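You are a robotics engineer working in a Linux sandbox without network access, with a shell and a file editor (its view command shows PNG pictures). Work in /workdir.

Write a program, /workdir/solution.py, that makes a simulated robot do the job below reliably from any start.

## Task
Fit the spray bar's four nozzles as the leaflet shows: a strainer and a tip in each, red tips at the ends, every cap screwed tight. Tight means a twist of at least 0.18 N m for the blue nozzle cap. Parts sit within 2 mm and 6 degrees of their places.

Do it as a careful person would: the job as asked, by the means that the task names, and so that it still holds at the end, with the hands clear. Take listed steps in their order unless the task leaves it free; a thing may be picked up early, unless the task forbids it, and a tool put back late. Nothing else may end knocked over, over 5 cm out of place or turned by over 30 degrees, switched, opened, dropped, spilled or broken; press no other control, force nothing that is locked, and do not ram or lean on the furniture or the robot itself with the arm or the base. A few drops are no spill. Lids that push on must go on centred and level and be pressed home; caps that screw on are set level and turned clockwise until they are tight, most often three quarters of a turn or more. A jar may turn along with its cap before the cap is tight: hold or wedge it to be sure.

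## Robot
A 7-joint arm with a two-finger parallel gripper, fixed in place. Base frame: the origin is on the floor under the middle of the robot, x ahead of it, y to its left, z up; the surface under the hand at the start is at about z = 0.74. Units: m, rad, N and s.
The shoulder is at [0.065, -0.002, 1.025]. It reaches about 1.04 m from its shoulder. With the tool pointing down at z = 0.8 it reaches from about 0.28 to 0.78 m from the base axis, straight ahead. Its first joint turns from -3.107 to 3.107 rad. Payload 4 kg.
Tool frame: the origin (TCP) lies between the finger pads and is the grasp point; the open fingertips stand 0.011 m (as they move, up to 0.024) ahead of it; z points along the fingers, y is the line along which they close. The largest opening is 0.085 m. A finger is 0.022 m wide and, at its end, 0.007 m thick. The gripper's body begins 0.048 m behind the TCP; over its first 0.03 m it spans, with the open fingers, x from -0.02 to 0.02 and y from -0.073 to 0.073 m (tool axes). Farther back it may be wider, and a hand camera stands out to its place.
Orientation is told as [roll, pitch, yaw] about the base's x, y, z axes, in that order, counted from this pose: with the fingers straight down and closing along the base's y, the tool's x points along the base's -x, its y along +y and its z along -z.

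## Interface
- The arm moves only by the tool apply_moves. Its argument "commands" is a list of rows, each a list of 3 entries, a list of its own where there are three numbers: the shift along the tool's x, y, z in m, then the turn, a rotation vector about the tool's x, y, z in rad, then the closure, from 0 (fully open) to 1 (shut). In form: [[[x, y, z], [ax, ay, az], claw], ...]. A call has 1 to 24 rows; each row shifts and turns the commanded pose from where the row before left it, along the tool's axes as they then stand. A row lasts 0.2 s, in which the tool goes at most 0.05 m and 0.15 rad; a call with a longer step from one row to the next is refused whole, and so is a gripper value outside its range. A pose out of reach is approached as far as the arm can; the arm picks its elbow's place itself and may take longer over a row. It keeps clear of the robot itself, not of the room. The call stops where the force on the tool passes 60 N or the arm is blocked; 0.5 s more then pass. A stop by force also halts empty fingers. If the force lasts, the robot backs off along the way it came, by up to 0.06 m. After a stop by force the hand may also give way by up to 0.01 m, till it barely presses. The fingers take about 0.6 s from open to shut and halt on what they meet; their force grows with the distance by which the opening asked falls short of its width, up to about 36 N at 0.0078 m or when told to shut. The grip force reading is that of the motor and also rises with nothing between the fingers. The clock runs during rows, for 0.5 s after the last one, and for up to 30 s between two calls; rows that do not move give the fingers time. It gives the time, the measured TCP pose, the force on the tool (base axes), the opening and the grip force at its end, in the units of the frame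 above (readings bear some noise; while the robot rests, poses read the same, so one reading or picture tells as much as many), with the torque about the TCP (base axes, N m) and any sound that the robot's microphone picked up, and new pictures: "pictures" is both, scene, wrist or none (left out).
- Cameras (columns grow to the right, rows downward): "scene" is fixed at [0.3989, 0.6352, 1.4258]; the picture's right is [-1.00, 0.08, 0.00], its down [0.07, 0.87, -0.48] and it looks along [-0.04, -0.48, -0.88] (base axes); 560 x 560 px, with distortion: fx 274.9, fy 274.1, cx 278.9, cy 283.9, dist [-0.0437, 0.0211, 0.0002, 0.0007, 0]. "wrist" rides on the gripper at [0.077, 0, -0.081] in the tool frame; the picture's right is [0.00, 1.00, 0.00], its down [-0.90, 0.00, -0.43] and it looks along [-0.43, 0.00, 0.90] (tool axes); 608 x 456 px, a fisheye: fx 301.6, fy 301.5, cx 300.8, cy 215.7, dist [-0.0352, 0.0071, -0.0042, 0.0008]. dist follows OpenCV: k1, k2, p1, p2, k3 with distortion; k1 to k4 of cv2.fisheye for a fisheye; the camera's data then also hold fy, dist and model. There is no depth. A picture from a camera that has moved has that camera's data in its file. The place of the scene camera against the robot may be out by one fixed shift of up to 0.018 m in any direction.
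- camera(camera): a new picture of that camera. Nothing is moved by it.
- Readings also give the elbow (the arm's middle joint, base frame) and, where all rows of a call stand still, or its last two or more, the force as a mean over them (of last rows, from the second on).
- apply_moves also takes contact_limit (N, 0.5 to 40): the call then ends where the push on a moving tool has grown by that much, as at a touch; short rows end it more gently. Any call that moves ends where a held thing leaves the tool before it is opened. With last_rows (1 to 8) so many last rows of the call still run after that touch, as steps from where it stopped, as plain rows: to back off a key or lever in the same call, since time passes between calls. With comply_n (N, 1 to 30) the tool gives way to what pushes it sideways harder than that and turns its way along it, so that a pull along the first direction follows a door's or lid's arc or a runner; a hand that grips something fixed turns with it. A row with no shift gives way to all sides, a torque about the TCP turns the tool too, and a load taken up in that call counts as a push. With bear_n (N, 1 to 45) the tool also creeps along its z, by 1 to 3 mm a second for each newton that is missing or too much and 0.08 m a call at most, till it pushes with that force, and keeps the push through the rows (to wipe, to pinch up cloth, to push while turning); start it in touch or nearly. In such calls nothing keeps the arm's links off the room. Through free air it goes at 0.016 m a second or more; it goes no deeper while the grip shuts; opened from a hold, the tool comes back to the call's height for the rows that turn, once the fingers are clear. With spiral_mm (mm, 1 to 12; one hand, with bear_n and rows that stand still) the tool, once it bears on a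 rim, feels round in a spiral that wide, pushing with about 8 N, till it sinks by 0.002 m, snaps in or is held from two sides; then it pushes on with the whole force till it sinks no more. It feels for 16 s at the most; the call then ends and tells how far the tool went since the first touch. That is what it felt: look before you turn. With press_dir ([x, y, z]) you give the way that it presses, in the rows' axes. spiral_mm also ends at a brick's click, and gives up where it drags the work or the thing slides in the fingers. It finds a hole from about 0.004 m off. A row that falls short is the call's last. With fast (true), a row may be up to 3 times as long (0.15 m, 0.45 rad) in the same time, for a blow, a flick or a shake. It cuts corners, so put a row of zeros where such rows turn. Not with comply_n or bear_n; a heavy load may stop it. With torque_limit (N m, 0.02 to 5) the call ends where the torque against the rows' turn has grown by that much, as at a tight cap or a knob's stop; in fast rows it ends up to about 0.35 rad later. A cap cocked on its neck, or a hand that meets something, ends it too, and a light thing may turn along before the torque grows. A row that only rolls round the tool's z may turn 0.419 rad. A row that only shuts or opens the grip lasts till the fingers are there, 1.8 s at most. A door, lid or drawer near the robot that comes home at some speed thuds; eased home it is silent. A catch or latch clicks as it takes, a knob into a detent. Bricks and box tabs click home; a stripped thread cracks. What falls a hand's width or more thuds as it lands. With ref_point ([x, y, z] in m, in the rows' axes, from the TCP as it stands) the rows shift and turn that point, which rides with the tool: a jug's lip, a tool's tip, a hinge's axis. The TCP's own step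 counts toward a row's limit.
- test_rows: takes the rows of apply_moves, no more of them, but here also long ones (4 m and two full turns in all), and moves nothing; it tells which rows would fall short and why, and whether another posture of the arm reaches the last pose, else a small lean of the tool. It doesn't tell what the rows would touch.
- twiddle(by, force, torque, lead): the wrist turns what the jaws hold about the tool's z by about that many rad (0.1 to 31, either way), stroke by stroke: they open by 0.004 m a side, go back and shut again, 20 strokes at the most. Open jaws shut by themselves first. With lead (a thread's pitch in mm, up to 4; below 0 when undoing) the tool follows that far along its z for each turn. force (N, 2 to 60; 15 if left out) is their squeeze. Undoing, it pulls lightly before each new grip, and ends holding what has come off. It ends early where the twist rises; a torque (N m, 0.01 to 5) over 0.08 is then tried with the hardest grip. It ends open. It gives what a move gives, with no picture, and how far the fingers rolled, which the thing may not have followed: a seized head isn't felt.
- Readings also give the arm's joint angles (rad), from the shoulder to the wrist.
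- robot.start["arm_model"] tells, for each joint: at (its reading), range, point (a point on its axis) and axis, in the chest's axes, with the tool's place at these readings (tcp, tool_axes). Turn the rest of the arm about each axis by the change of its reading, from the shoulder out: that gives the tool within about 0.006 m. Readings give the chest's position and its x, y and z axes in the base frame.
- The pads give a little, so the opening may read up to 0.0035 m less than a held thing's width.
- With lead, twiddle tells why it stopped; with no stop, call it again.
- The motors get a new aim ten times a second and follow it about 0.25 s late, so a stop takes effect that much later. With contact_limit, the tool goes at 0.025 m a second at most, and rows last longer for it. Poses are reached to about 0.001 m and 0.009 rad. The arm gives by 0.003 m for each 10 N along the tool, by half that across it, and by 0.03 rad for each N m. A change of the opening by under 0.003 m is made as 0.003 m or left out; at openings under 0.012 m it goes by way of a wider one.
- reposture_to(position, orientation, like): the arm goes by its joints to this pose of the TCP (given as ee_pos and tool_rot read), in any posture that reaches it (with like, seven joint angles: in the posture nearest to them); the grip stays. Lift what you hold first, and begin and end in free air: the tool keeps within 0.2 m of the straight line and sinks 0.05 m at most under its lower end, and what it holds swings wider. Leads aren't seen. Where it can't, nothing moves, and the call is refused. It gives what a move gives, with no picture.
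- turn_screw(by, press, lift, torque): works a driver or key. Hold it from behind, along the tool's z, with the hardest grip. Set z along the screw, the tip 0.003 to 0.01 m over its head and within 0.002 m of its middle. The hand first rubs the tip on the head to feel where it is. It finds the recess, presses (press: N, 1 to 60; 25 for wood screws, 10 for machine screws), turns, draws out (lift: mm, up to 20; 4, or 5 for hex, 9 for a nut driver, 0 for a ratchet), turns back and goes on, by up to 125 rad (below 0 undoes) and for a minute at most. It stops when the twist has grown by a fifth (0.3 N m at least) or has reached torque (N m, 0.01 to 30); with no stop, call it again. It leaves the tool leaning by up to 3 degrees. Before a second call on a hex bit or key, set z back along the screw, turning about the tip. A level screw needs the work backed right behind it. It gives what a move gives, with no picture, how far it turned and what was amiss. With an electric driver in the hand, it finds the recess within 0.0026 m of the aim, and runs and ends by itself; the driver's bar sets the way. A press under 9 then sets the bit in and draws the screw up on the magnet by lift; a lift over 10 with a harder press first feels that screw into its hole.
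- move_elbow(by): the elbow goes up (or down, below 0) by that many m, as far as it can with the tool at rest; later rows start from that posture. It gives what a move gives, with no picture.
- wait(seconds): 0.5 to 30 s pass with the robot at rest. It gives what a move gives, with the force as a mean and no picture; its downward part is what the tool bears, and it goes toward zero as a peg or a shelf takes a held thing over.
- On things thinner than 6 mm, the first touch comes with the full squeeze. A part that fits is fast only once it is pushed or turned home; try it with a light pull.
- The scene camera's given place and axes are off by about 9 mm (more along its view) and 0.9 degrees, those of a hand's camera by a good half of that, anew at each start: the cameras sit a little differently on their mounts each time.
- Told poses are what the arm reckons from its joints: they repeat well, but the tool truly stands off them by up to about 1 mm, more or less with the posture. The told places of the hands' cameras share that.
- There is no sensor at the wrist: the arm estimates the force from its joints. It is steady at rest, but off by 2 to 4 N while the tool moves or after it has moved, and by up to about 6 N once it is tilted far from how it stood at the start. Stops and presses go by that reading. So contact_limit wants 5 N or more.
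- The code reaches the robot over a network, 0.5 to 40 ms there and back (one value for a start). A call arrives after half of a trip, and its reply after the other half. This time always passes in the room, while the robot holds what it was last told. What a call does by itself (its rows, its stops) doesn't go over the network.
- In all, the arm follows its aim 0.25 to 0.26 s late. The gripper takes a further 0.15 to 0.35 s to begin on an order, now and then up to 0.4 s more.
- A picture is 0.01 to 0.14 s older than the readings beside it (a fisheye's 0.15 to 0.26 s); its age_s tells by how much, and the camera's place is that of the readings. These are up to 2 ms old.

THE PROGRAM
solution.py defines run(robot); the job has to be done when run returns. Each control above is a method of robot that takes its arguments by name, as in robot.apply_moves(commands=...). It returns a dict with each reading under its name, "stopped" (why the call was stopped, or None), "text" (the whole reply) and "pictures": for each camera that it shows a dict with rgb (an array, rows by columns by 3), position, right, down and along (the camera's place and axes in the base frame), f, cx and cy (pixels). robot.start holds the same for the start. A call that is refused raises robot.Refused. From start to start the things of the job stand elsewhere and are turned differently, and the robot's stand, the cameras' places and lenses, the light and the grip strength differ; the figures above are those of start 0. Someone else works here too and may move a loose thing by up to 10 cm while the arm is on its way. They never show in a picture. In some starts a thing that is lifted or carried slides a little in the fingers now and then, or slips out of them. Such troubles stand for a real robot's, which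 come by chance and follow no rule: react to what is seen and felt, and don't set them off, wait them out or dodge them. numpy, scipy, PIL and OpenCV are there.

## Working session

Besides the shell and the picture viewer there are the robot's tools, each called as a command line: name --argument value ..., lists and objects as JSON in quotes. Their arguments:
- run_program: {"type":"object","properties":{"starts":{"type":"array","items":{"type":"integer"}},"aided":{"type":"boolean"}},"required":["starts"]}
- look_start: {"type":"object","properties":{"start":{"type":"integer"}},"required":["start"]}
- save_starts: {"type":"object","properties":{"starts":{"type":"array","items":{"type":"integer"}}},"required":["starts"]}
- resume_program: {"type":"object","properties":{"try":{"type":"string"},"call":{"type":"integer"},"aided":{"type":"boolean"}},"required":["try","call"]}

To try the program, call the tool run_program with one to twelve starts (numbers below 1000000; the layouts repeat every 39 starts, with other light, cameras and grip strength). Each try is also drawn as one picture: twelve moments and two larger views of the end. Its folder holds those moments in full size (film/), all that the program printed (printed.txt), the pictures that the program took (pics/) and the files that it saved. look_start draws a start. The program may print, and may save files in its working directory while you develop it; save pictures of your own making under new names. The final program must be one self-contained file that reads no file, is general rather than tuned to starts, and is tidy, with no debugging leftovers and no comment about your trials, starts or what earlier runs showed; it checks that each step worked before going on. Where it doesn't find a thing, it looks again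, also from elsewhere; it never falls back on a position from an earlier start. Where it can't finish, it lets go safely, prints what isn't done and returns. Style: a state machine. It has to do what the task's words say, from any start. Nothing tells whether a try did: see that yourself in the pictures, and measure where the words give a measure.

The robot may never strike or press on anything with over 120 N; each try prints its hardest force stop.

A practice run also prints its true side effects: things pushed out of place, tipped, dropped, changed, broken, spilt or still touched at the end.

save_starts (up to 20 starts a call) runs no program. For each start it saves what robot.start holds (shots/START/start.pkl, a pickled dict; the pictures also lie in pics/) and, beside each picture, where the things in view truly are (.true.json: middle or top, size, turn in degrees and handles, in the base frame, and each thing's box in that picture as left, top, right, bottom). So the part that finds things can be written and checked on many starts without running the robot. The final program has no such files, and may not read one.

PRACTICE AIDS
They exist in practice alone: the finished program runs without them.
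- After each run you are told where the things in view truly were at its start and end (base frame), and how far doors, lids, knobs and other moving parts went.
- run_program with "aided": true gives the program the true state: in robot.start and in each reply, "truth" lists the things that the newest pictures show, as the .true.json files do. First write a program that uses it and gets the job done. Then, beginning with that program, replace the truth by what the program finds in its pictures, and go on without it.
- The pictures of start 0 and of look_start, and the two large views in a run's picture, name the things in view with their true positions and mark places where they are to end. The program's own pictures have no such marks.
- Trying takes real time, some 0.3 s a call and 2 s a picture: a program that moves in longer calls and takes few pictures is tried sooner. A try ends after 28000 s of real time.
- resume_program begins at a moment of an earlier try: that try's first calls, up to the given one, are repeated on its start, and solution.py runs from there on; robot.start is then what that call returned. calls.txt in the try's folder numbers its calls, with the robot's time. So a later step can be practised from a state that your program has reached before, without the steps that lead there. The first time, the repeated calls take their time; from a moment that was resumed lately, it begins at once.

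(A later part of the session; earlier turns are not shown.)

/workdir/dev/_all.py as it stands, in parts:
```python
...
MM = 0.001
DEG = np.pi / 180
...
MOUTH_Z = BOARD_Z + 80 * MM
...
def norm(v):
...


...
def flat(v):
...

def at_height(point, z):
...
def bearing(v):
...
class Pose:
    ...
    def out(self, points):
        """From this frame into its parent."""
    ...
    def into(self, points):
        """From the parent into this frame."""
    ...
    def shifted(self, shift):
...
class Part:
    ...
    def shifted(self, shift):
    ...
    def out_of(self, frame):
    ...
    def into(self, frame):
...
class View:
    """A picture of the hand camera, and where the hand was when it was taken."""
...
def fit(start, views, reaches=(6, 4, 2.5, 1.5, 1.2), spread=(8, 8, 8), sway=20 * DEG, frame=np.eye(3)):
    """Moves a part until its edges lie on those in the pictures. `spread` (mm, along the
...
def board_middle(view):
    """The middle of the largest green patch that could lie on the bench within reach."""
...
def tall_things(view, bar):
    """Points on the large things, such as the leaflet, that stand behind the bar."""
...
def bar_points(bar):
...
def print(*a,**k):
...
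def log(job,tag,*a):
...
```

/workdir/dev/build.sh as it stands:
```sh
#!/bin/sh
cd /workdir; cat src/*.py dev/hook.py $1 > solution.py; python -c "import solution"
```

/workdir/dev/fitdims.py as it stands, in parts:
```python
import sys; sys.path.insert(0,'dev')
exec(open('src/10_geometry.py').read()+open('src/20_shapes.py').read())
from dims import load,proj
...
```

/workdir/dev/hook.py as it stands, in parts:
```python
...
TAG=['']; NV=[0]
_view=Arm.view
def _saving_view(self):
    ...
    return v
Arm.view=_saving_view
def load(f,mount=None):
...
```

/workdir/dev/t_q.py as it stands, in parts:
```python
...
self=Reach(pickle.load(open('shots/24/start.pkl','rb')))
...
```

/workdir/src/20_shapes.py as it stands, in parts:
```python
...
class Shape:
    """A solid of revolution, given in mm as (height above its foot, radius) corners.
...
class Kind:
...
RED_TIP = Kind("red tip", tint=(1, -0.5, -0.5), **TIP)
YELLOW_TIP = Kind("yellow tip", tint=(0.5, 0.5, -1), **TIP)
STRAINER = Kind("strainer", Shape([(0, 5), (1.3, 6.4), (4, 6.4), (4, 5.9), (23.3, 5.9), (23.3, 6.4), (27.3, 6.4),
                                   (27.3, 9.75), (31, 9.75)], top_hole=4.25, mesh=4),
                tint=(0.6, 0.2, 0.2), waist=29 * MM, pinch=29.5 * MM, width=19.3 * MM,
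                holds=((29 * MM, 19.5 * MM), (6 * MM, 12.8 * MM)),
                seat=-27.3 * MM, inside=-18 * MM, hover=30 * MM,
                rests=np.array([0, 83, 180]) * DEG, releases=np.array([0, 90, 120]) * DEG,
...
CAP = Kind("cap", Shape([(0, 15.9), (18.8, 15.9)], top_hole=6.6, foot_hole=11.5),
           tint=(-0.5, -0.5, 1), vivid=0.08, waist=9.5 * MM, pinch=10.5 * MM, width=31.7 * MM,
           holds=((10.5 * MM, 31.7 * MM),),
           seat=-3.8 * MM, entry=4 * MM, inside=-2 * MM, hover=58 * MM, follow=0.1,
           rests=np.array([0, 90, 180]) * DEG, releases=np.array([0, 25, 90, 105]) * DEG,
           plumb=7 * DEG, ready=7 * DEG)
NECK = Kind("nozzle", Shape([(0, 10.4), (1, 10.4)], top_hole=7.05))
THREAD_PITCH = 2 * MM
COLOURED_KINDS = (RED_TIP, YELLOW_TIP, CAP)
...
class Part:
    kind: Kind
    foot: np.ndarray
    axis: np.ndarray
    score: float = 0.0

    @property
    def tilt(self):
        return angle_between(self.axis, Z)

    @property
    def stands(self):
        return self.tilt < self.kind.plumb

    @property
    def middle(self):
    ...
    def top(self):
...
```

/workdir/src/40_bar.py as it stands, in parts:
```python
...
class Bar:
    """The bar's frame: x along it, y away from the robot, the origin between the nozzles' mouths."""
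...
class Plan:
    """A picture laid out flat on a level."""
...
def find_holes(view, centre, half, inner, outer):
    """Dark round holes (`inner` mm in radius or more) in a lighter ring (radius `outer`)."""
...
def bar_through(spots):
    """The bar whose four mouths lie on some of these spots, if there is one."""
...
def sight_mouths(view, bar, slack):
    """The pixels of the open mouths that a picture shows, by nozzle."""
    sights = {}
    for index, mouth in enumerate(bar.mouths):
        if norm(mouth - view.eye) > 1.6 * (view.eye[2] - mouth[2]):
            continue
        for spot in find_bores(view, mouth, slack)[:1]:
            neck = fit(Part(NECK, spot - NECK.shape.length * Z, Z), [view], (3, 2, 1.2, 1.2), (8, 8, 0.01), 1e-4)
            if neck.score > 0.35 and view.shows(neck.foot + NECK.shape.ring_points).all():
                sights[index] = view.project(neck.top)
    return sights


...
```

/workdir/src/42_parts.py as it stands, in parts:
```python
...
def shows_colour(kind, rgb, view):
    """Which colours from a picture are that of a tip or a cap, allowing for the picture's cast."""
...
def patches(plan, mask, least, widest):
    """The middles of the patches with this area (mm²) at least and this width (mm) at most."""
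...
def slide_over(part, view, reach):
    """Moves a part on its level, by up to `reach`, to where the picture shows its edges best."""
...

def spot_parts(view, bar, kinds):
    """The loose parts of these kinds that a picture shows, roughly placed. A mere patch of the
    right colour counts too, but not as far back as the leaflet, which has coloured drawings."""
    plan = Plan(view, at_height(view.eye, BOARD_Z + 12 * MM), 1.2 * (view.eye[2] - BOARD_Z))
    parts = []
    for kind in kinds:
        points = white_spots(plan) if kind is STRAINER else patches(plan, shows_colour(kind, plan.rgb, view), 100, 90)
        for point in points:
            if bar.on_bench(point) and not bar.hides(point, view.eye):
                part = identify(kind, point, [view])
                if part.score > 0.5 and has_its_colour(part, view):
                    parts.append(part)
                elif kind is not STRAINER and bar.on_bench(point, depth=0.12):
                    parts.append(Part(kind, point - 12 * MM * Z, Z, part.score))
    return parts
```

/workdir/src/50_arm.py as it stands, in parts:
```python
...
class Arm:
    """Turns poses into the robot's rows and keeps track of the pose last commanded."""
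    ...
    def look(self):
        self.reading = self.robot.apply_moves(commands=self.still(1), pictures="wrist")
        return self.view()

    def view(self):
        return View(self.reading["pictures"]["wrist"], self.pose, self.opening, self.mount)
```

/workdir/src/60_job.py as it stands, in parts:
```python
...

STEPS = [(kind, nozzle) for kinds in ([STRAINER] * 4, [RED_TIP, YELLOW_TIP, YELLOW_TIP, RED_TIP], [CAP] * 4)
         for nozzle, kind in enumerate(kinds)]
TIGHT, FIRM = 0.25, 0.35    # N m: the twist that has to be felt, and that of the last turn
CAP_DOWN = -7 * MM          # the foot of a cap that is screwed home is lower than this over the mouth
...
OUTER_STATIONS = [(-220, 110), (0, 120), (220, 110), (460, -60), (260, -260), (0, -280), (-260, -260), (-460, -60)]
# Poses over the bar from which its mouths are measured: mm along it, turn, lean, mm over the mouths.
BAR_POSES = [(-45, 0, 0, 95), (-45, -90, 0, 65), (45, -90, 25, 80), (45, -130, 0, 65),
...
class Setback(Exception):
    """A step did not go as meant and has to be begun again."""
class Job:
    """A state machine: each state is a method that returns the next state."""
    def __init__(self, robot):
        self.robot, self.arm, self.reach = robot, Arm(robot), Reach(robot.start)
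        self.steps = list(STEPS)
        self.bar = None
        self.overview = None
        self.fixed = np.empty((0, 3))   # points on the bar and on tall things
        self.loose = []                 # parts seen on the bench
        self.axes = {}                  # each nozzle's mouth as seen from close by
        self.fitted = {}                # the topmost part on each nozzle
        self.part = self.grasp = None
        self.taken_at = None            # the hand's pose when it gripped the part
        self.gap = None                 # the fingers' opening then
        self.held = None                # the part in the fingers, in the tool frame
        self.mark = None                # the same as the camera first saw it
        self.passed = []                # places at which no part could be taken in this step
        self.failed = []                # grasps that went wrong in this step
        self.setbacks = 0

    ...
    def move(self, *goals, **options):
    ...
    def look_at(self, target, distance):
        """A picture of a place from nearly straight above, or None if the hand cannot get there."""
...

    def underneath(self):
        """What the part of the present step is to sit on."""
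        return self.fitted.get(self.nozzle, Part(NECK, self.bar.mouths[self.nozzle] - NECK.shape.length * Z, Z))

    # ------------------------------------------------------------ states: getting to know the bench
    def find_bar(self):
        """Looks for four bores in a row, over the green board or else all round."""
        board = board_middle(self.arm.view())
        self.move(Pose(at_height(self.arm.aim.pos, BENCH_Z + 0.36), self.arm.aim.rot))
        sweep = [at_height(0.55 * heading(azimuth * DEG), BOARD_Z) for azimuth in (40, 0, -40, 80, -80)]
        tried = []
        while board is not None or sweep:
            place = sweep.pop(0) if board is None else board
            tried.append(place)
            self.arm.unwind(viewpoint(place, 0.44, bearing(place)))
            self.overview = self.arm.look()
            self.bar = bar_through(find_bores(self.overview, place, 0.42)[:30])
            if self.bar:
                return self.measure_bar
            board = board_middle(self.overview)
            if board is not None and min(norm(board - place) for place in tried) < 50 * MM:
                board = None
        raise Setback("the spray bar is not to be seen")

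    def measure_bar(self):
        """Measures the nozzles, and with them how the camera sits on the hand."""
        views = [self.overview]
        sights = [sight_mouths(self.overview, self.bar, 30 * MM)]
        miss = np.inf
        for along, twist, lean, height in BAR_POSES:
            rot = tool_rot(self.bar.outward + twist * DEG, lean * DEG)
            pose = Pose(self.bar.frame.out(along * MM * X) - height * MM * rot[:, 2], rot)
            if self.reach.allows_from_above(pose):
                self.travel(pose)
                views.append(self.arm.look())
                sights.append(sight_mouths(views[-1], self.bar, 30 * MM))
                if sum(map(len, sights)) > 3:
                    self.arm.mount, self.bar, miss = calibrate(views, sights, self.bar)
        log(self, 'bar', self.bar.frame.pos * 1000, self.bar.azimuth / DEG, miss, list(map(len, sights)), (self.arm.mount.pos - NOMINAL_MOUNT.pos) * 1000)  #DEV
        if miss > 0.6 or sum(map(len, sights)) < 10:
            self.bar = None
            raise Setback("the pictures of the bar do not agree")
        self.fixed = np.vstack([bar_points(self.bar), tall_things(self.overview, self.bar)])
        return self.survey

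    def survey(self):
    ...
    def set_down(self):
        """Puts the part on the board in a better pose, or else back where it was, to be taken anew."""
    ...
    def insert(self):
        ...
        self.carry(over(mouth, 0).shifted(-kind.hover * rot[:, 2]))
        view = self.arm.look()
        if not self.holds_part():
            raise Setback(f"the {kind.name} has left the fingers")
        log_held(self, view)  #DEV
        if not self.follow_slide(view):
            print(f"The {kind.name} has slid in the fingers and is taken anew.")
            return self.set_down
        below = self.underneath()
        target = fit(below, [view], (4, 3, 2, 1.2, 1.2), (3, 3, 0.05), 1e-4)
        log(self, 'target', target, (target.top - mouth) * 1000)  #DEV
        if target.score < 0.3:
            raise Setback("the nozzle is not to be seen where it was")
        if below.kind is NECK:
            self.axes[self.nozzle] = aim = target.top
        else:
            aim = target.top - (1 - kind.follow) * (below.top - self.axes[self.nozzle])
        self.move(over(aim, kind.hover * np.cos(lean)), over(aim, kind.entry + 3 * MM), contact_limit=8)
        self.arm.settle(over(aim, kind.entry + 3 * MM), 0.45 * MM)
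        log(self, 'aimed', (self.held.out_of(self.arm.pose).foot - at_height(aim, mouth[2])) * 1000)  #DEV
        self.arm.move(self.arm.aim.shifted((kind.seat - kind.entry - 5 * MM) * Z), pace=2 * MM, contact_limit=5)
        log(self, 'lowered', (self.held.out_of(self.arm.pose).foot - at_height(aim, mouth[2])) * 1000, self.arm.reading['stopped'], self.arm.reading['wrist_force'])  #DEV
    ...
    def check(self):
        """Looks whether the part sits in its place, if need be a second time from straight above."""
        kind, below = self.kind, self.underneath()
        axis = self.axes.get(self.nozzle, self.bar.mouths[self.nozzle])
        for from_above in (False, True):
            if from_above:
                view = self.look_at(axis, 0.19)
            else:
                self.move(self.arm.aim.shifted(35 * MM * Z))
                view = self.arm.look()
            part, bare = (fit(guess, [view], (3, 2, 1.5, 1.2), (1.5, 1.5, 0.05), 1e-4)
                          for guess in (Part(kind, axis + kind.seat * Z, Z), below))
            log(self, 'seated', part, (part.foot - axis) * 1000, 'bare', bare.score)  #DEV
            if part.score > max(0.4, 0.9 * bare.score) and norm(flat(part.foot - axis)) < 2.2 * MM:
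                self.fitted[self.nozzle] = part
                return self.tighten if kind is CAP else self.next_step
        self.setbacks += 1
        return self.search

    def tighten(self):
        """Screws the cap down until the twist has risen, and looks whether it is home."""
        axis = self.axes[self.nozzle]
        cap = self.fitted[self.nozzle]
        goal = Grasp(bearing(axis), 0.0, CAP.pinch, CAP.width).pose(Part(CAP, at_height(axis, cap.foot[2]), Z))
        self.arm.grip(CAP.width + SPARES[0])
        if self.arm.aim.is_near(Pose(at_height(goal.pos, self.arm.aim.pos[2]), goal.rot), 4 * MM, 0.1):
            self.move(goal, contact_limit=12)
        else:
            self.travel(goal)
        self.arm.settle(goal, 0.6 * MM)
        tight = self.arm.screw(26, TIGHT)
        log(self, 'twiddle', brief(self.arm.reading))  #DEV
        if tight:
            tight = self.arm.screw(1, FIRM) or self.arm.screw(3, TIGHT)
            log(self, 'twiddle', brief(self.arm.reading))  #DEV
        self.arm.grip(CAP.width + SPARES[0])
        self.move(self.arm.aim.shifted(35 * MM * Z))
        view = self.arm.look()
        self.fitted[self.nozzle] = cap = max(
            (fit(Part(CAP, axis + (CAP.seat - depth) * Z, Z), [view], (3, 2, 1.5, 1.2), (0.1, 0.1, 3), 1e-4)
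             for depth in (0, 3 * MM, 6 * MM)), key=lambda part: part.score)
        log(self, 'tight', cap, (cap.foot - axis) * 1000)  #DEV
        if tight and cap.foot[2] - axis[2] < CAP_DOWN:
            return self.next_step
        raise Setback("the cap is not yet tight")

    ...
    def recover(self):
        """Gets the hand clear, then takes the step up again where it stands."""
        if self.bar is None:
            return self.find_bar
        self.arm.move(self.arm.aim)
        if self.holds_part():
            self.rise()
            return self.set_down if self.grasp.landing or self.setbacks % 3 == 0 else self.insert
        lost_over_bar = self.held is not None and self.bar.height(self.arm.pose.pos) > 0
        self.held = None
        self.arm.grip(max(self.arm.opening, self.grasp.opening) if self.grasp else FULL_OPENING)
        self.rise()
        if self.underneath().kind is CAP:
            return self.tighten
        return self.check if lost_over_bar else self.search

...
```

```bash
cd /workdir; cp -r src src_016; python - <<'E'
def sub(p,*pairs):
    s=open(p).read()
    for a,b in pairs:
        assert s.count(a)==1,(p,a,s.count(a))
        s=s.replace(a,b)
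    open(p,'w').write(s)
sub('src/20_shapes.py',
 ('NECK = Kind("nozzle", Shape([(0, 10.4), (1, 10.4)], top_hole=7.05))','NECK = Kind("nozzle", Shape([(0, 10.4), (1, 10.4)], top_hole=7.05), seat=-1 * MM)'),
 ('''    @property
    def tilt(self):''','''    @classmethod
    def seated(cls, kind, mouth):
        return cls(kind, mouth + kind.seat * Z, Z)

    @property
    def tilt(self):'''))
sub('src/40_bar.py',
 ('fit(Part(NECK, spot - NECK.shape.length * Z, Z), [view]','fit(Part.seated(NECK, spot), [view]'))
sub('src/42_parts.py',
 ('''def spot_parts(''','''def spot_nozzles(view, centre):
    """Places that may be the mouths of nozzles, whether these are open or hold parts."""
    plan = Plan(view, at_height(centre, MOUTH_Z + 5 * MM), 0.3)
    coloured = np.any([shows_colour(kind, plan.rgb, view) for kind in COLOURED_KINDS], axis=0)
    holes = find_holes(view, at_height(centre, MOUTH_Z + 2 * MM), 0.3, 2, 8.5)
    return np.array([at_height(spot, centre[2]) for spot in [*holes[:30], *patches(plan, coloured, 100, 60)]])


def sight_top(stack, mouth, view):
    """Which of a stack of parts a picture shows on top of a nozzle; in doubt the higher one."""
    parts = [fit(slide_over(Part.seated(kind, mouth), view, 8 * MM), [view], (3, 2, 1.5, 1.2),
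                 (3, 3, 4 if kind is CAP else 0.05), 1e-4) for kind in stack]
    sight_top.last = parts  #DEV
    return max(parts, key=lambda part: part.score + 0.1 * stack.index(part.kind))


def spot_parts('''))
sub('src/60_job.py',
 ('''STEPS = [(kind, nozzle) for kinds in ([STRAINER] * 4, [RED_TIP, YELLOW_TIP, YELLOW_TIP, RED_TIP], [CAP] * 4)
         for nozzle, kind in enumerate(kinds)]
''','''STACKS = [(NECK, STRAINER, tip, CAP) for tip in (RED_TIP, YELLOW_TIP, YELLOW_TIP, RED_TIP)]
STEPS = [(stack[layer], nozzle) for layer in (1, 2, 3) for nozzle, stack in enumerate(STACKS)]
'''),
 ('''        self.axes = {}                  # each nozzle's mouth as seen from close by
        self.fitted = {}                # the topmost part on each nozzle
''','''        self.axes = []                  # each nozzle's mouth as seen from close by
        self.tops = []                  # the topmost part of each nozzle
'''),
 ('''    def underneath(self):
        """What the part of the present step is to sit on."""
        return self.fitted.get(self.nozzle, Part(NECK, self.bar.mouths[self.nozzle] - NECK.shape.length * Z, Z))
''','''    def stack(self, nozzle):
        """The kinds of parts that a nozzle has so far."""
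        return STACKS[nozzle][:STACKS[nozzle].index(self.tops[nozzle].kind) + 1]

    def note_bar(self, bar, tops):
        """Takes over the bar's place and what its nozzles hold, and so which steps are left."""
        self.bar, self.axes, self.tops = bar, list(bar.mouths), tops
        self.fixed = np.vstack([bar_points(bar), tall_things(self.overview, bar)])
        self.steps = [(kind, nozzle) for kind, nozzle in STEPS if kind not in self.stack(nozzle)]
'''),
 ('''        self.fixed = np.vstack([bar_points(self.bar), tall_things(self.overview, self.bar)])
        return self.survey
''','''        self.note_bar(self.bar, [Part.seated(NECK, mouth) for mouth in self.bar.mouths])
        return self.survey

    def take_stock(self):
        """Finds the bar anew, in case it has been moved, and sees what its nozzles still hold."""
        for station in STOCK_STATIONS:
            overview = self.look_at(self.station(*station), 0.44)
            rough = overview and bar_through(spot_nozzles(overview, self.bar.frame.pos))
            log(self, 'rough', rough and (rough.frame.pos * 1000, rough.azimuth / DEG))  #DEV
            if not rough:
                continue
            tops = []
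            for nozzle, mouth in enumerate(rough.mouths):
                view = self.look_at(mouth, 0.19)
                if view:
                    tops.append(sight_top(self.stack(nozzle), mouth, view))
                    log(self, 'top', tops[-1], [round(p.score, 2) for p in sight_top.last])  #DEV
            if sum(top.score > 0.4 for top in tops) == len(STACKS):
                centre = at_height(np.mean([top.foot for top in tops], axis=0), rough.frame.pos[2])
                self.overview = overview
                self.note_bar(Bar(centre, bearing(tops[-1].foot - tops[0].foot)), tops)
                log(self, 'stock', self.bar.frame.pos * 1000, self.bar.azimuth / DEG, len(self.steps))  #DEV
                return self.search
        raise Setback("the spray bar is not to be seen")
'''),
 ('''# Poses over the bar from which''','''STOCK_STATIONS = [(0, 0), (-80, -80), (80, -80)]
# Poses over the bar from which'''),
 ('''        below = self.underneath()
        target = fit(''','''        below = self.tops[self.nozzle]
        target = fit('''),
 ('''            raise Setback("the nozzle is not to be seen where it was")
''','''            print(f"Nozzle {self.nozzle + 1} is not as it was left.")
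            self.set_down()
            return self.take_stock
'''),
 ('''        kind, below = self.kind, self.underneath()
        axis = self.axes.get(self.nozzle, self.bar.mouths[self.nozzle])
''','''        kind, below, axis = self.kind, self.tops[self.nozzle], self.axes[self.nozzle]
'''),
 ('for guess in (Part(kind, axis + kind.seat * Z, Z), below))','for guess in (Part.seated(kind, axis), below))'),
 ('                self.fitted[self.nozzle] = part\n','                self.tops[self.nozzle] = part\n'),
 ('''        axis = self.axes[self.nozzle]
        cap = self.fitted[self.nozzle]
''','''        axis, cap = self.axes[self.nozzle], self.tops[self.nozzle]
'''),
 ('''        self.fitted[self.nozzle] = cap = max(
            (fit(Part(CAP, axis + (CAP.seat - depth) * Z, Z), [view]''','''        self.tops[self.nozzle] = cap = max(
            (fit(Part.seated(CAP, axis - depth * Z), [view]'''),
 ('        if self.underneath().kind is CAP:','        if self.tops[self.nozzle].kind is CAP:'),
)
E
grep -n "fitted\b\|underneath" src/*.py; sed -n '/def recover/,/def wind_up/p' src/60_job.py
```

```text
src/45_plan.py:150:    """The roomiest grasp from which a part can be fitted, with the hand as nearly along it as may be."""
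src/60_job.py:496:            print("All four nozzles are fitted and their caps are tight.")
    def recover(self):
        """Gets the hand clear, then takes the step up again where it stands."""
        if self.bar is None:
            return self.find_bar
        self.arm.move(self.arm.aim)
        if self.holds_part():
            self.rise()
            return self.set_down if self.grasp.landing or self.setbacks % 3 == 0 else self.insert
        lost_over_bar = self.held is not None and self.bar.height(self.arm.pose.pos) > 0
        self.held = None
        self.arm.grip(max(self.arm.opening, self.grasp.opening) if self.grasp else FULL_OPENING)
        self.rise()
        if self.tops[self.nozzle].kind is CAP:
            return self.tighten
        return self.check if lost_over_bar else self.search

    def wind_up(self):
```

```bash
cd /workdir; python - <<'E'
def sub(p,*pairs):
    s=open(p).read()
    for a,b in pairs:
        assert s.count(a)==1,(p,a,s.count(a))
        s=s.replace(a,b)
    open(p,'w').write(s)
sub('src/60_job.py',
 ('''        if self.bar is None:
            return self.find_bar
        self.arm.move(self.arm.aim)
''','''        self.arm.move(self.arm.aim)
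        if not self.tops:
            return self.find_bar
'''),
 ('''            self.bar = None
            raise Setback("the pictures''','''            raise Setback("the pictures'''),
 ('board = board_middle(self.arm.view())','board = board_middle(self.arm.look())'),
 ('view = self.look_at(axis, 0.19)\n            else','view = self.look_at(axis, 0.19) or view\n            else'),
)
sub('src/50_arm.py',
 ('''        return self.view()

    def view(self):
        return View(''','''        return View('''))
sub('dev/hook.py',('_view=Arm.view','_view=Arm.look'),('Arm.view=_saving_view','Arm.look=_saving_view'))
E
sed -n '/def check/,/def tighten/p' src/60_job.py
cat > dev/corrupt.py <<'E'

_next=Job.next_step; DONE=set()
def _corrupt(job,along,across,deg):
    old=job.bar; new=Bar(old.frame.out(np.array([along,across,0])*MM),old.azimuth+deg*DEG)
    job.tops=[t.into(old.frame).out_of(new.frame) for t in job.tops]; job.axes=[new.frame.out(old.frame.into(a)) for a in job.axes]; job.bar=new
    print('CORRUPT',along,across,deg)
def next_step(self):
    r=_next(self)
    if self.steps and self.steps[0] not in DONE:
        s=self.steps[0]; DONE.add(s)
        if s==(STRAINER,2): _corrupt(self,20,-35,3)
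        if s==(YELLOW_TIP,1): self.tops[1]=Part.seated(YELLOW_TIP,self.axes[1]); self.steps.pop(0); print('SKIPPED')
        if s==(RED_TIP,3) and False: _corrupt(self,-45,0,-2)
        if s==(CAP,2): _corrupt(self,-50,-20,-4)
    return r
Job.next_step=next_step
E
dev/build.sh dev/corrupt.py
```

```text
    def check(self):
        """Looks whether the part sits in its place, if need be a second time from straight above."""
        kind, below, axis = self.kind, self.tops[self.nozzle], self.axes[self.nozzle]
        for from_above in (False, True):
            if from_above:
                view = self.look_at(axis, 0.19) or view
            else:
                self.move(self.arm.aim.shifted(35 * MM * Z))
                view = self.arm.look()
            part, bare = (fit(guess, [view], (3, 2, 1.5, 1.2), (1.5, 1.5, 0.05), 1e-4)
                          for guess in (Part.seated(kind, axis), below))
            log(self, 'seated', part, (part.foot - axis) * 1000, 'bare', bare.score)  #DEV
            if part.score > max(0.4, 0.9 * bare.score) and norm(flat(part.foot - axis)) < 2.2 * MM:
                self.tops[self.nozzle] = part
                return self.tighten if kind is CAP else self.next_step
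        self.setbacks += 1
        return self.search

    def tighten(self):
```

```bash
cd /workdir; python - <<'E'
p='src/60_job.py'; s=open(p).read()
old=s[s.index('        kind, below, axis = self.kind, self.tops[self.nozzle]'):s.index('    def tighten')]
new='''        def seated_in(view):
            part, bare = (fit(guess, [view], (3, 2, 1.5, 1.2), (1.5, 1.5, 0.05), 1e-4)
                          for guess in (Part.seated(self.kind, axis), self.tops[self.nozzle]))
            log(self, 'seated', part, (part.foot - axis) * 1000, 'bare', bare.score)  #DEV
            is_there = part.score > max(0.4, 0.9 * bare.score) and norm(flat(part.foot - axis)) < 2.2 * MM
            return part if is_there else None

        axis = self.axes[self.nozzle]
        self.move(self.arm.aim.shifted(35 * MM * Z))
        part = seated_in(self.arm.look()) or seated_in(self.look_at(axis, 0.19) or self.arm.look())
        if part is None:
            raise Setback(f"the {self.kind.name} is not in nozzle {self.nozzle + 1}")
        self.tops[self.nozzle] = part
        return self.tighten if self.kind is CAP else self.next_step

'''
s=s.replace(old,new); open(p,'w').write(s)
E
dev/build.sh dev/corrupt.py
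```

```text
(no output)
```

run_program --starts '[34,35,37,5,13,29]' --aided true

```text
start 34: the program ran to its end; ended at 1747 s after 801 calls; force stops 0; side effects: none; picture: runs/017_start34/film.png
truly, at the start (base frame, m): grey spray bar middle [0.453, 0.438, 0.786], turned -45.0 degrees; nozzle strainer middle [0.158, 0.605, 0.761], turned -100.0 degrees; red spray tip middle [0.267, 0.395, 0.757], turned 123.0 degrees; nozzle strainer middle [0.206, 0.704, 0.755], turned 77.0 degrees; yellow spray tip middle [0.353, 0.287, 0.757], turned 69.0 degrees; nozzle strainer middle [0.259, 0.55, 0.761], turned 95.0 degrees; yellow spray tip middle [0.39, 0.249, 0.757], turned 62.0 degrees; nozzle strainer middle [0.272, 0.605, 0.761], turned -45.0 degrees; red spray tip middle [0.332, 0.327, 0.754], turned -27.0 degrees; blue nozzle cap middle [0.551, 0.209, 0.755], turned -120.0 degrees; blue nozzle cap middle [0.629, 0.14, 0.755], turned 36.0 degrees; blue nozzle cap middle [0.673, 0.311, 0.755], turned 17.0 degrees; blue nozzle cap middle [0.674, 0.189, 0.755], turned -15.0 degrees; spray bar kit board middle [0.413, 0.4, 0.749], turned -45.0 degrees
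truly, at the end (base frame, m): grey spray bar middle [0.453, 0.438, 0.786], turned -45.0 degrees; red spray tip middle [0.356, 0.533, 0.835], turned 127.0 degrees; yellow spray tip middle [0.42, 0.47, 0.835], turned 94.0 degrees; yellow spray tip middle [0.484, 0.407, 0.835], turned 87.0 degrees; red spray tip middle [0.547, 0.343, 0.835], turned 113.0 degrees; blue nozzle cap middle [0.356, 0.534, 0.826], turned -87.0 degrees; blue nozzle cap middle [0.484, 0.407, 0.826], turned 42.0 degrees; blue nozzle cap middle [0.548, 0.344, 0.826], turned 9.0 degrees; blue nozzle cap middle [0.42, 0.471, 0.826], turned 11.0 degrees; spray bar kit board middle [0.414, 0.4, 0.749], turned -45.0 degrees; spray bar leaflet middle [0.541, 0.674, 0.873], turned -49.0 degrees
All four nozzles are fitted and their caps are tight.

start 35: the program ran to its end; ended at 1666 s after 789 calls; force stops 0; side effects: none; picture: runs/017_start35/film.png
truly, at the start (base frame, m): grey spray bar middle [0.457, 0.374, 0.786], turned -46.0 degrees; nozzle strainer middle [0.164, 0.501, 0.761], turned -125.0 degrees; red spray tip middle [0.251, 0.33, 0.757], turned -148.0 degrees; nozzle strainer middle [0.223, 0.658, 0.748], turned 71.0 degrees; yellow spray tip middle [0.328, 0.238, 0.757], turned 130.0 degrees; nozzle strainer middle [0.233, 0.5, 0.761], turned -46.0 degrees; yellow spray tip middle [0.364, 0.205, 0.757], turned -118.0 degrees; nozzle strainer middle [0.279, 0.545, 0.761], turned -46.0 degrees; red spray tip middle [0.32, 0.296, 0.757], turned -52.0 degrees; blue nozzle cap middle [0.531, 0.188, 0.755], turned 119.0 degrees; blue nozzle cap middle [0.588, 0.094, 0.755], turned 22.0 degrees; blue nozzle cap middle [0.618, 0.198, 0.755], turned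 -46.0 degrees; blue nozzle cap middle [0.67, 0.223, 0.755], turned -17.0 degrees; spray bar kit board middle [0.416, 0.337, 0.749], turned -46.0 degrees; spray bar leaflet middle [0.605, 0.587, 0.873], turned -36.0 degrees
truly, at the end (base frame, m): grey spray bar middle [0.457, 0.373, 0.786], turned -46.0 degrees; red spray tip middle [0.363, 0.473, 0.835], turned -156.0 degrees; yellow spray tip middle [0.487, 0.342, 0.835], turned 135.0 degrees; yellow spray tip middle [0.425, 0.407, 0.835], turned -105.0 degrees; red spray tip middle [0.549, 0.276, 0.835], turned 131.0 degrees; blue nozzle cap middle [0.487, 0.342, 0.826], turned 131.0 degrees; blue nozzle cap middle [0.549, 0.277, 0.826], turned 6.0 degrees; blue nozzle cap middle [0.363, 0.472, 0.826], turned 13.0 degrees; blue nozzle cap middle [0.425, 0.407, 0.826], turned 3.0 degrees; spray bar kit board middle [0.416, 0.337, 0.749], turned -46.0 degrees; spray bar leaflet middle [0.605, 0.587, 0.873], turned -36.0 degrees
All four nozzles are fitted and their caps are tight.

start 37: the program ran to its end; ended at 3026 s after 1648 calls; force stops 0; side effects: none; picture: runs/017_start37/film.png
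truly, at the start (base frame, m): grey spray bar middle [0.487, 0.366, 0.786], turned -53.0 degrees; nozzle strainer middle [0.233, 0.521, 0.761], turned 110.0 degrees; red spray tip middle [0.354, 0.288, 0.757], turned -60.0 degrees; nozzle strainer middle [0.267, 0.596, 0.761], turned -123.0 degrees; yellow spray tip middle [0.449, 0.28, 0.759], turned -45.0 degrees; nozzle strainer middle [0.287, 0.507, 0.761], turned -45.0 degrees; yellow spray tip middle [0.412, 0.188, 0.751], turned 166.0 degrees; nozzle strainer middle [0.333, 0.553, 0.761], turned -45.0 degrees; red spray tip middle [0.355, 0.231, 0.751], turned -70.0 degrees; blue nozzle cap middle [0.616, 0.161, 0.755], turned -56.0 degrees; blue nozzle cap middle [0.709, 0.096, 0.755], turned -9.0 degrees; blue nozzle cap middle [0.659, 0.214, 0.755], turned -99.0 degrees; blue nozzle cap middle [0.773, 0.177, 0.755], turned 157.0 degrees
truly, at the end (base frame, m): grey spray bar middle [0.487, 0.366, 0.786], turned -53.0 degrees; nozzle strainer middle [0.459, 0.403, 0.814], turned 96.0 degrees; red spray tip middle [0.354, 0.288, 0.757], turned -60.0 degrees; nozzle strainer middle [0.367, 0.442, 0.758], turned 160.0 degrees; yellow spray tip middle [0.449, 0.28, 0.759], turned -45.0 degrees; nozzle strainer middle [0.404, 0.475, 0.814], turned -55.0 degrees; yellow spray tip middle [0.412, 0.188, 0.751], turned 166.0 degrees; nozzle strainer middle [0.513, 0.332, 0.814], turned -118.0 degrees; red spray tip middle [0.355, 0.231, 0.751], turned -70.0 degrees; blue nozzle cap middle [0.616, 0.161, 0.755], turned -56.0 degrees; blue nozzle cap middle [0.709, 0.096, 0.755], turned -9.0 degrees; blue nozzle cap middle [0.659, 0.214, 0.755], turned -99.0 degrees; blue nozzle cap middle [0.773, 0.177, 0.755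], turned 157.0 degrees
Not done: strainer on nozzle 4, red tip on nozzle 1, yellow tip on nozzle 2, yellow tip on nozzle 3, red tip on nozzle 4, cap on nozzle 1, cap on nozzle 2, cap on nozzle 3, cap on nozzle 4

start 5: the program ran to its end; ended at 1590 s after 724 calls; force stops 0; side effects: none; picture: runs/017_start5/film.png
truly, at the start (base frame, m): grey spray bar middle [0.498, 0.389, 0.786], turned -45.0 degrees; nozzle strainer middle [0.23, 0.547, 0.761], turned -45.0 degrees; red spray tip middle [0.264, 0.368, 0.757], turned 178.0 degrees; nozzle strainer middle [0.233, 0.646, 0.748], turned -163.0 degrees; yellow spray tip middle [0.424, 0.344, 0.754], turned -177.0 degrees; nozzle strainer middle [0.315, 0.508, 0.761], turned -54.0 degrees; yellow spray tip middle [0.411, 0.204, 0.757], turned -170.0 degrees; nozzle strainer middle [0.315, 0.555, 0.761], turned -45.0 degrees; red spray tip middle [0.379, 0.388, 0.754], turned 153.0 degrees; blue nozzle cap middle [0.625, 0.191, 0.755], turned 130.0 degrees; blue nozzle cap middle [0.662, 0.122, 0.755], turned -45.0 degrees; blue nozzle cap middle [0.702, 0.254, 0.755], turned -38.0 degrees; blue nozzle cap middle [0.742, 0.2, 0.755], turned -92.0 degrees; spray bar kit board middle [0.458, 0.351, 0.749], turned -45.0 degrees
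truly, at the end (base frame, m): grey spray bar middle [0.498, 0.39, 0.786], turned -44.0 degrees; red spray tip middle [0.4, 0.485, 0.835], turned 166.0 degrees; yellow spray tip middle [0.465, 0.423, 0.835], turned -146.0 degrees; yellow spray tip middle [0.529, 0.359, 0.835], turned -164.0 degrees; red spray tip middle [0.592, 0.296, 0.835], turned -51.0 degrees; blue nozzle cap middle [0.4, 0.485, 0.826], turned 118.0 degrees; blue nozzle cap middle [0.464, 0.422, 0.826], turned -29.0 degrees; blue nozzle cap middle [0.529, 0.359, 0.826], turned -20.0 degrees; blue nozzle cap middle [0.593, 0.296, 0.826], turned -91.0 degrees; spray bar kit board middle [0.458, 0.351, 0.749], turned -45.0 degrees; spray bar leaflet middle [0.622, 0.643, 0.873], turned -38.0 degrees
All four nozzles are fitted and their caps are tight.

start 13: the program ran to its end; ended at 1501 s after 678 calls; force stops 0; side effects: none; picture: runs/017_start13/film.png
truly, at the start (base frame, m): grey spray bar middle [0.5, 0.461, 0.786], turned -44.0 degrees; nozzle strainer middle [0.231, 0.616, 0.761], turned -44.0 degrees; red spray tip middle [0.339, 0.364, 0.757], turned -143.0 degrees; nozzle strainer middle [0.247, 0.68, 0.761], turned -51.0 degrees; yellow spray tip middle [0.346, 0.282, 0.748], turned 151.0 degrees; nozzle strainer middle [0.316, 0.521, 0.761], turned -168.0 degrees; yellow spray tip middle [0.453, 0.192, 0.748], turned -19.0 degrees; nozzle strainer middle [0.316, 0.625, 0.761], turned -44.0 degrees; red spray tip middle [0.394, 0.396, 0.759], turned -44.0 degrees; blue nozzle cap middle [0.579, 0.26, 0.755], turned 100.0 degrees; blue nozzle cap middle [0.63, 0.21, 0.755], turned -83.0 degrees; blue nozzle cap middle [0.678, 0.286, 0.755],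 turned -45.0 degrees; blue nozzle cap middle [0.748, 0.255, 0.755], turned -139.0 degrees; funnel middle [0.545, -0.417, 0.862], turned -45.0 degrees
truly, at the end (base frame, m): grey spray bar middle [0.5, 0.461, 0.786], turned -44.0 degrees; red spray tip middle [0.401, 0.556, 0.835], turned -134.0 degrees; yellow spray tip middle [0.532, 0.431, 0.835], turned 85.0 degrees; yellow spray tip middle [0.467, 0.494, 0.835], turned 94.0 degrees; red spray tip middle [0.596, 0.369, 0.835], turned -46.0 degrees; blue nozzle cap middle [0.532, 0.431, 0.826], turned 103.0 degrees; blue nozzle cap middle [0.467, 0.493, 0.826], turned -65.0 degrees; blue nozzle cap middle [0.402, 0.556, 0.826], turned 14.0 degrees; blue nozzle cap middle [0.596, 0.369, 0.826], turned -158.0 degrees; spray bar kit board middle [0.461, 0.422, 0.749], turned -44.0 degrees; spray bar leaflet middle [0.624, 0.691, 0.873], turned -50.0 degrees
All four nozzles are fitted and their caps are tight.

start 29: the program ran to its end; ended at 2458 s after 1241 calls; force stops 0; side effects: none; picture: runs/017_start29/film.png
truly, at the start (base frame, m): grey spray bar middle [0.455, 0.343, 0.786], turned -46.0 degrees; nozzle strainer middle [0.172, 0.599, 0.755], turned 97.0 degrees; red spray tip middle [0.294, 0.294, 0.757], turned 97.0 degrees; nozzle strainer middle [0.251, 0.631, 0.761], turned -90.0 degrees; yellow spray tip middle [0.346, 0.193, 0.757], turned 81.0 degrees; nozzle strainer middle [0.227, 0.44, 0.761], turned 76.0 degrees; yellow spray tip middle [0.459, 0.17, 0.757], turned 125.0 degrees; nozzle strainer middle [0.277, 0.514, 0.761], turned -46.0 degrees; red spray tip middle [0.322, 0.265, 0.757], turned -179.0 degrees; blue nozzle cap middle [0.534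, 0.145, 0.755], turned 20.0 degrees; blue nozzle cap middle [0.632, 0.048, 0.755], turned -72.0 degrees; blue nozzle cap middle [0.666, 0.225, 0.755], turned -177.0 degrees; blue nozzle cap middle [0.614, 0.136, 0.755], turned 134.0 degrees; spray bar kit board middle [0.414, 0.306, 0.749], turned -46.0 degrees
truly, at the end (base frame, m): grey spray bar middle [0.455, 0.343, 0.786], turned -46.0 degrees; red spray tip middle [0.548, 0.247, 0.835], turned 76.0 degrees; yellow spray tip middle [0.485, 0.312, 0.835], turned 128.0 degrees; yellow spray tip middle [0.423, 0.377, 0.835], turned 166.0 degrees; red spray tip middle [0.361, 0.441, 0.835], turned -174.0 degrees; blue nozzle cap middle [0.361, 0.442, 0.826], turned 47.0 degrees; blue nozzle cap middle [0.485, 0.312, 0.826], turned 128.0 degrees; blue nozzle cap middle [0.548, 0.247, 0.826], turned -178.0 degrees; blue nozzle cap middle [0.423, 0.377, 0.826], turned 153.0 degrees; spray bar kit board middle [0.414, 0.306, 0.749], turned -46.0 degrees; spray bar leaflet middle [0.575, 0.592, 0.873], turned -37.0 degrees
All four nozzles are fitted and their caps are tight.
```

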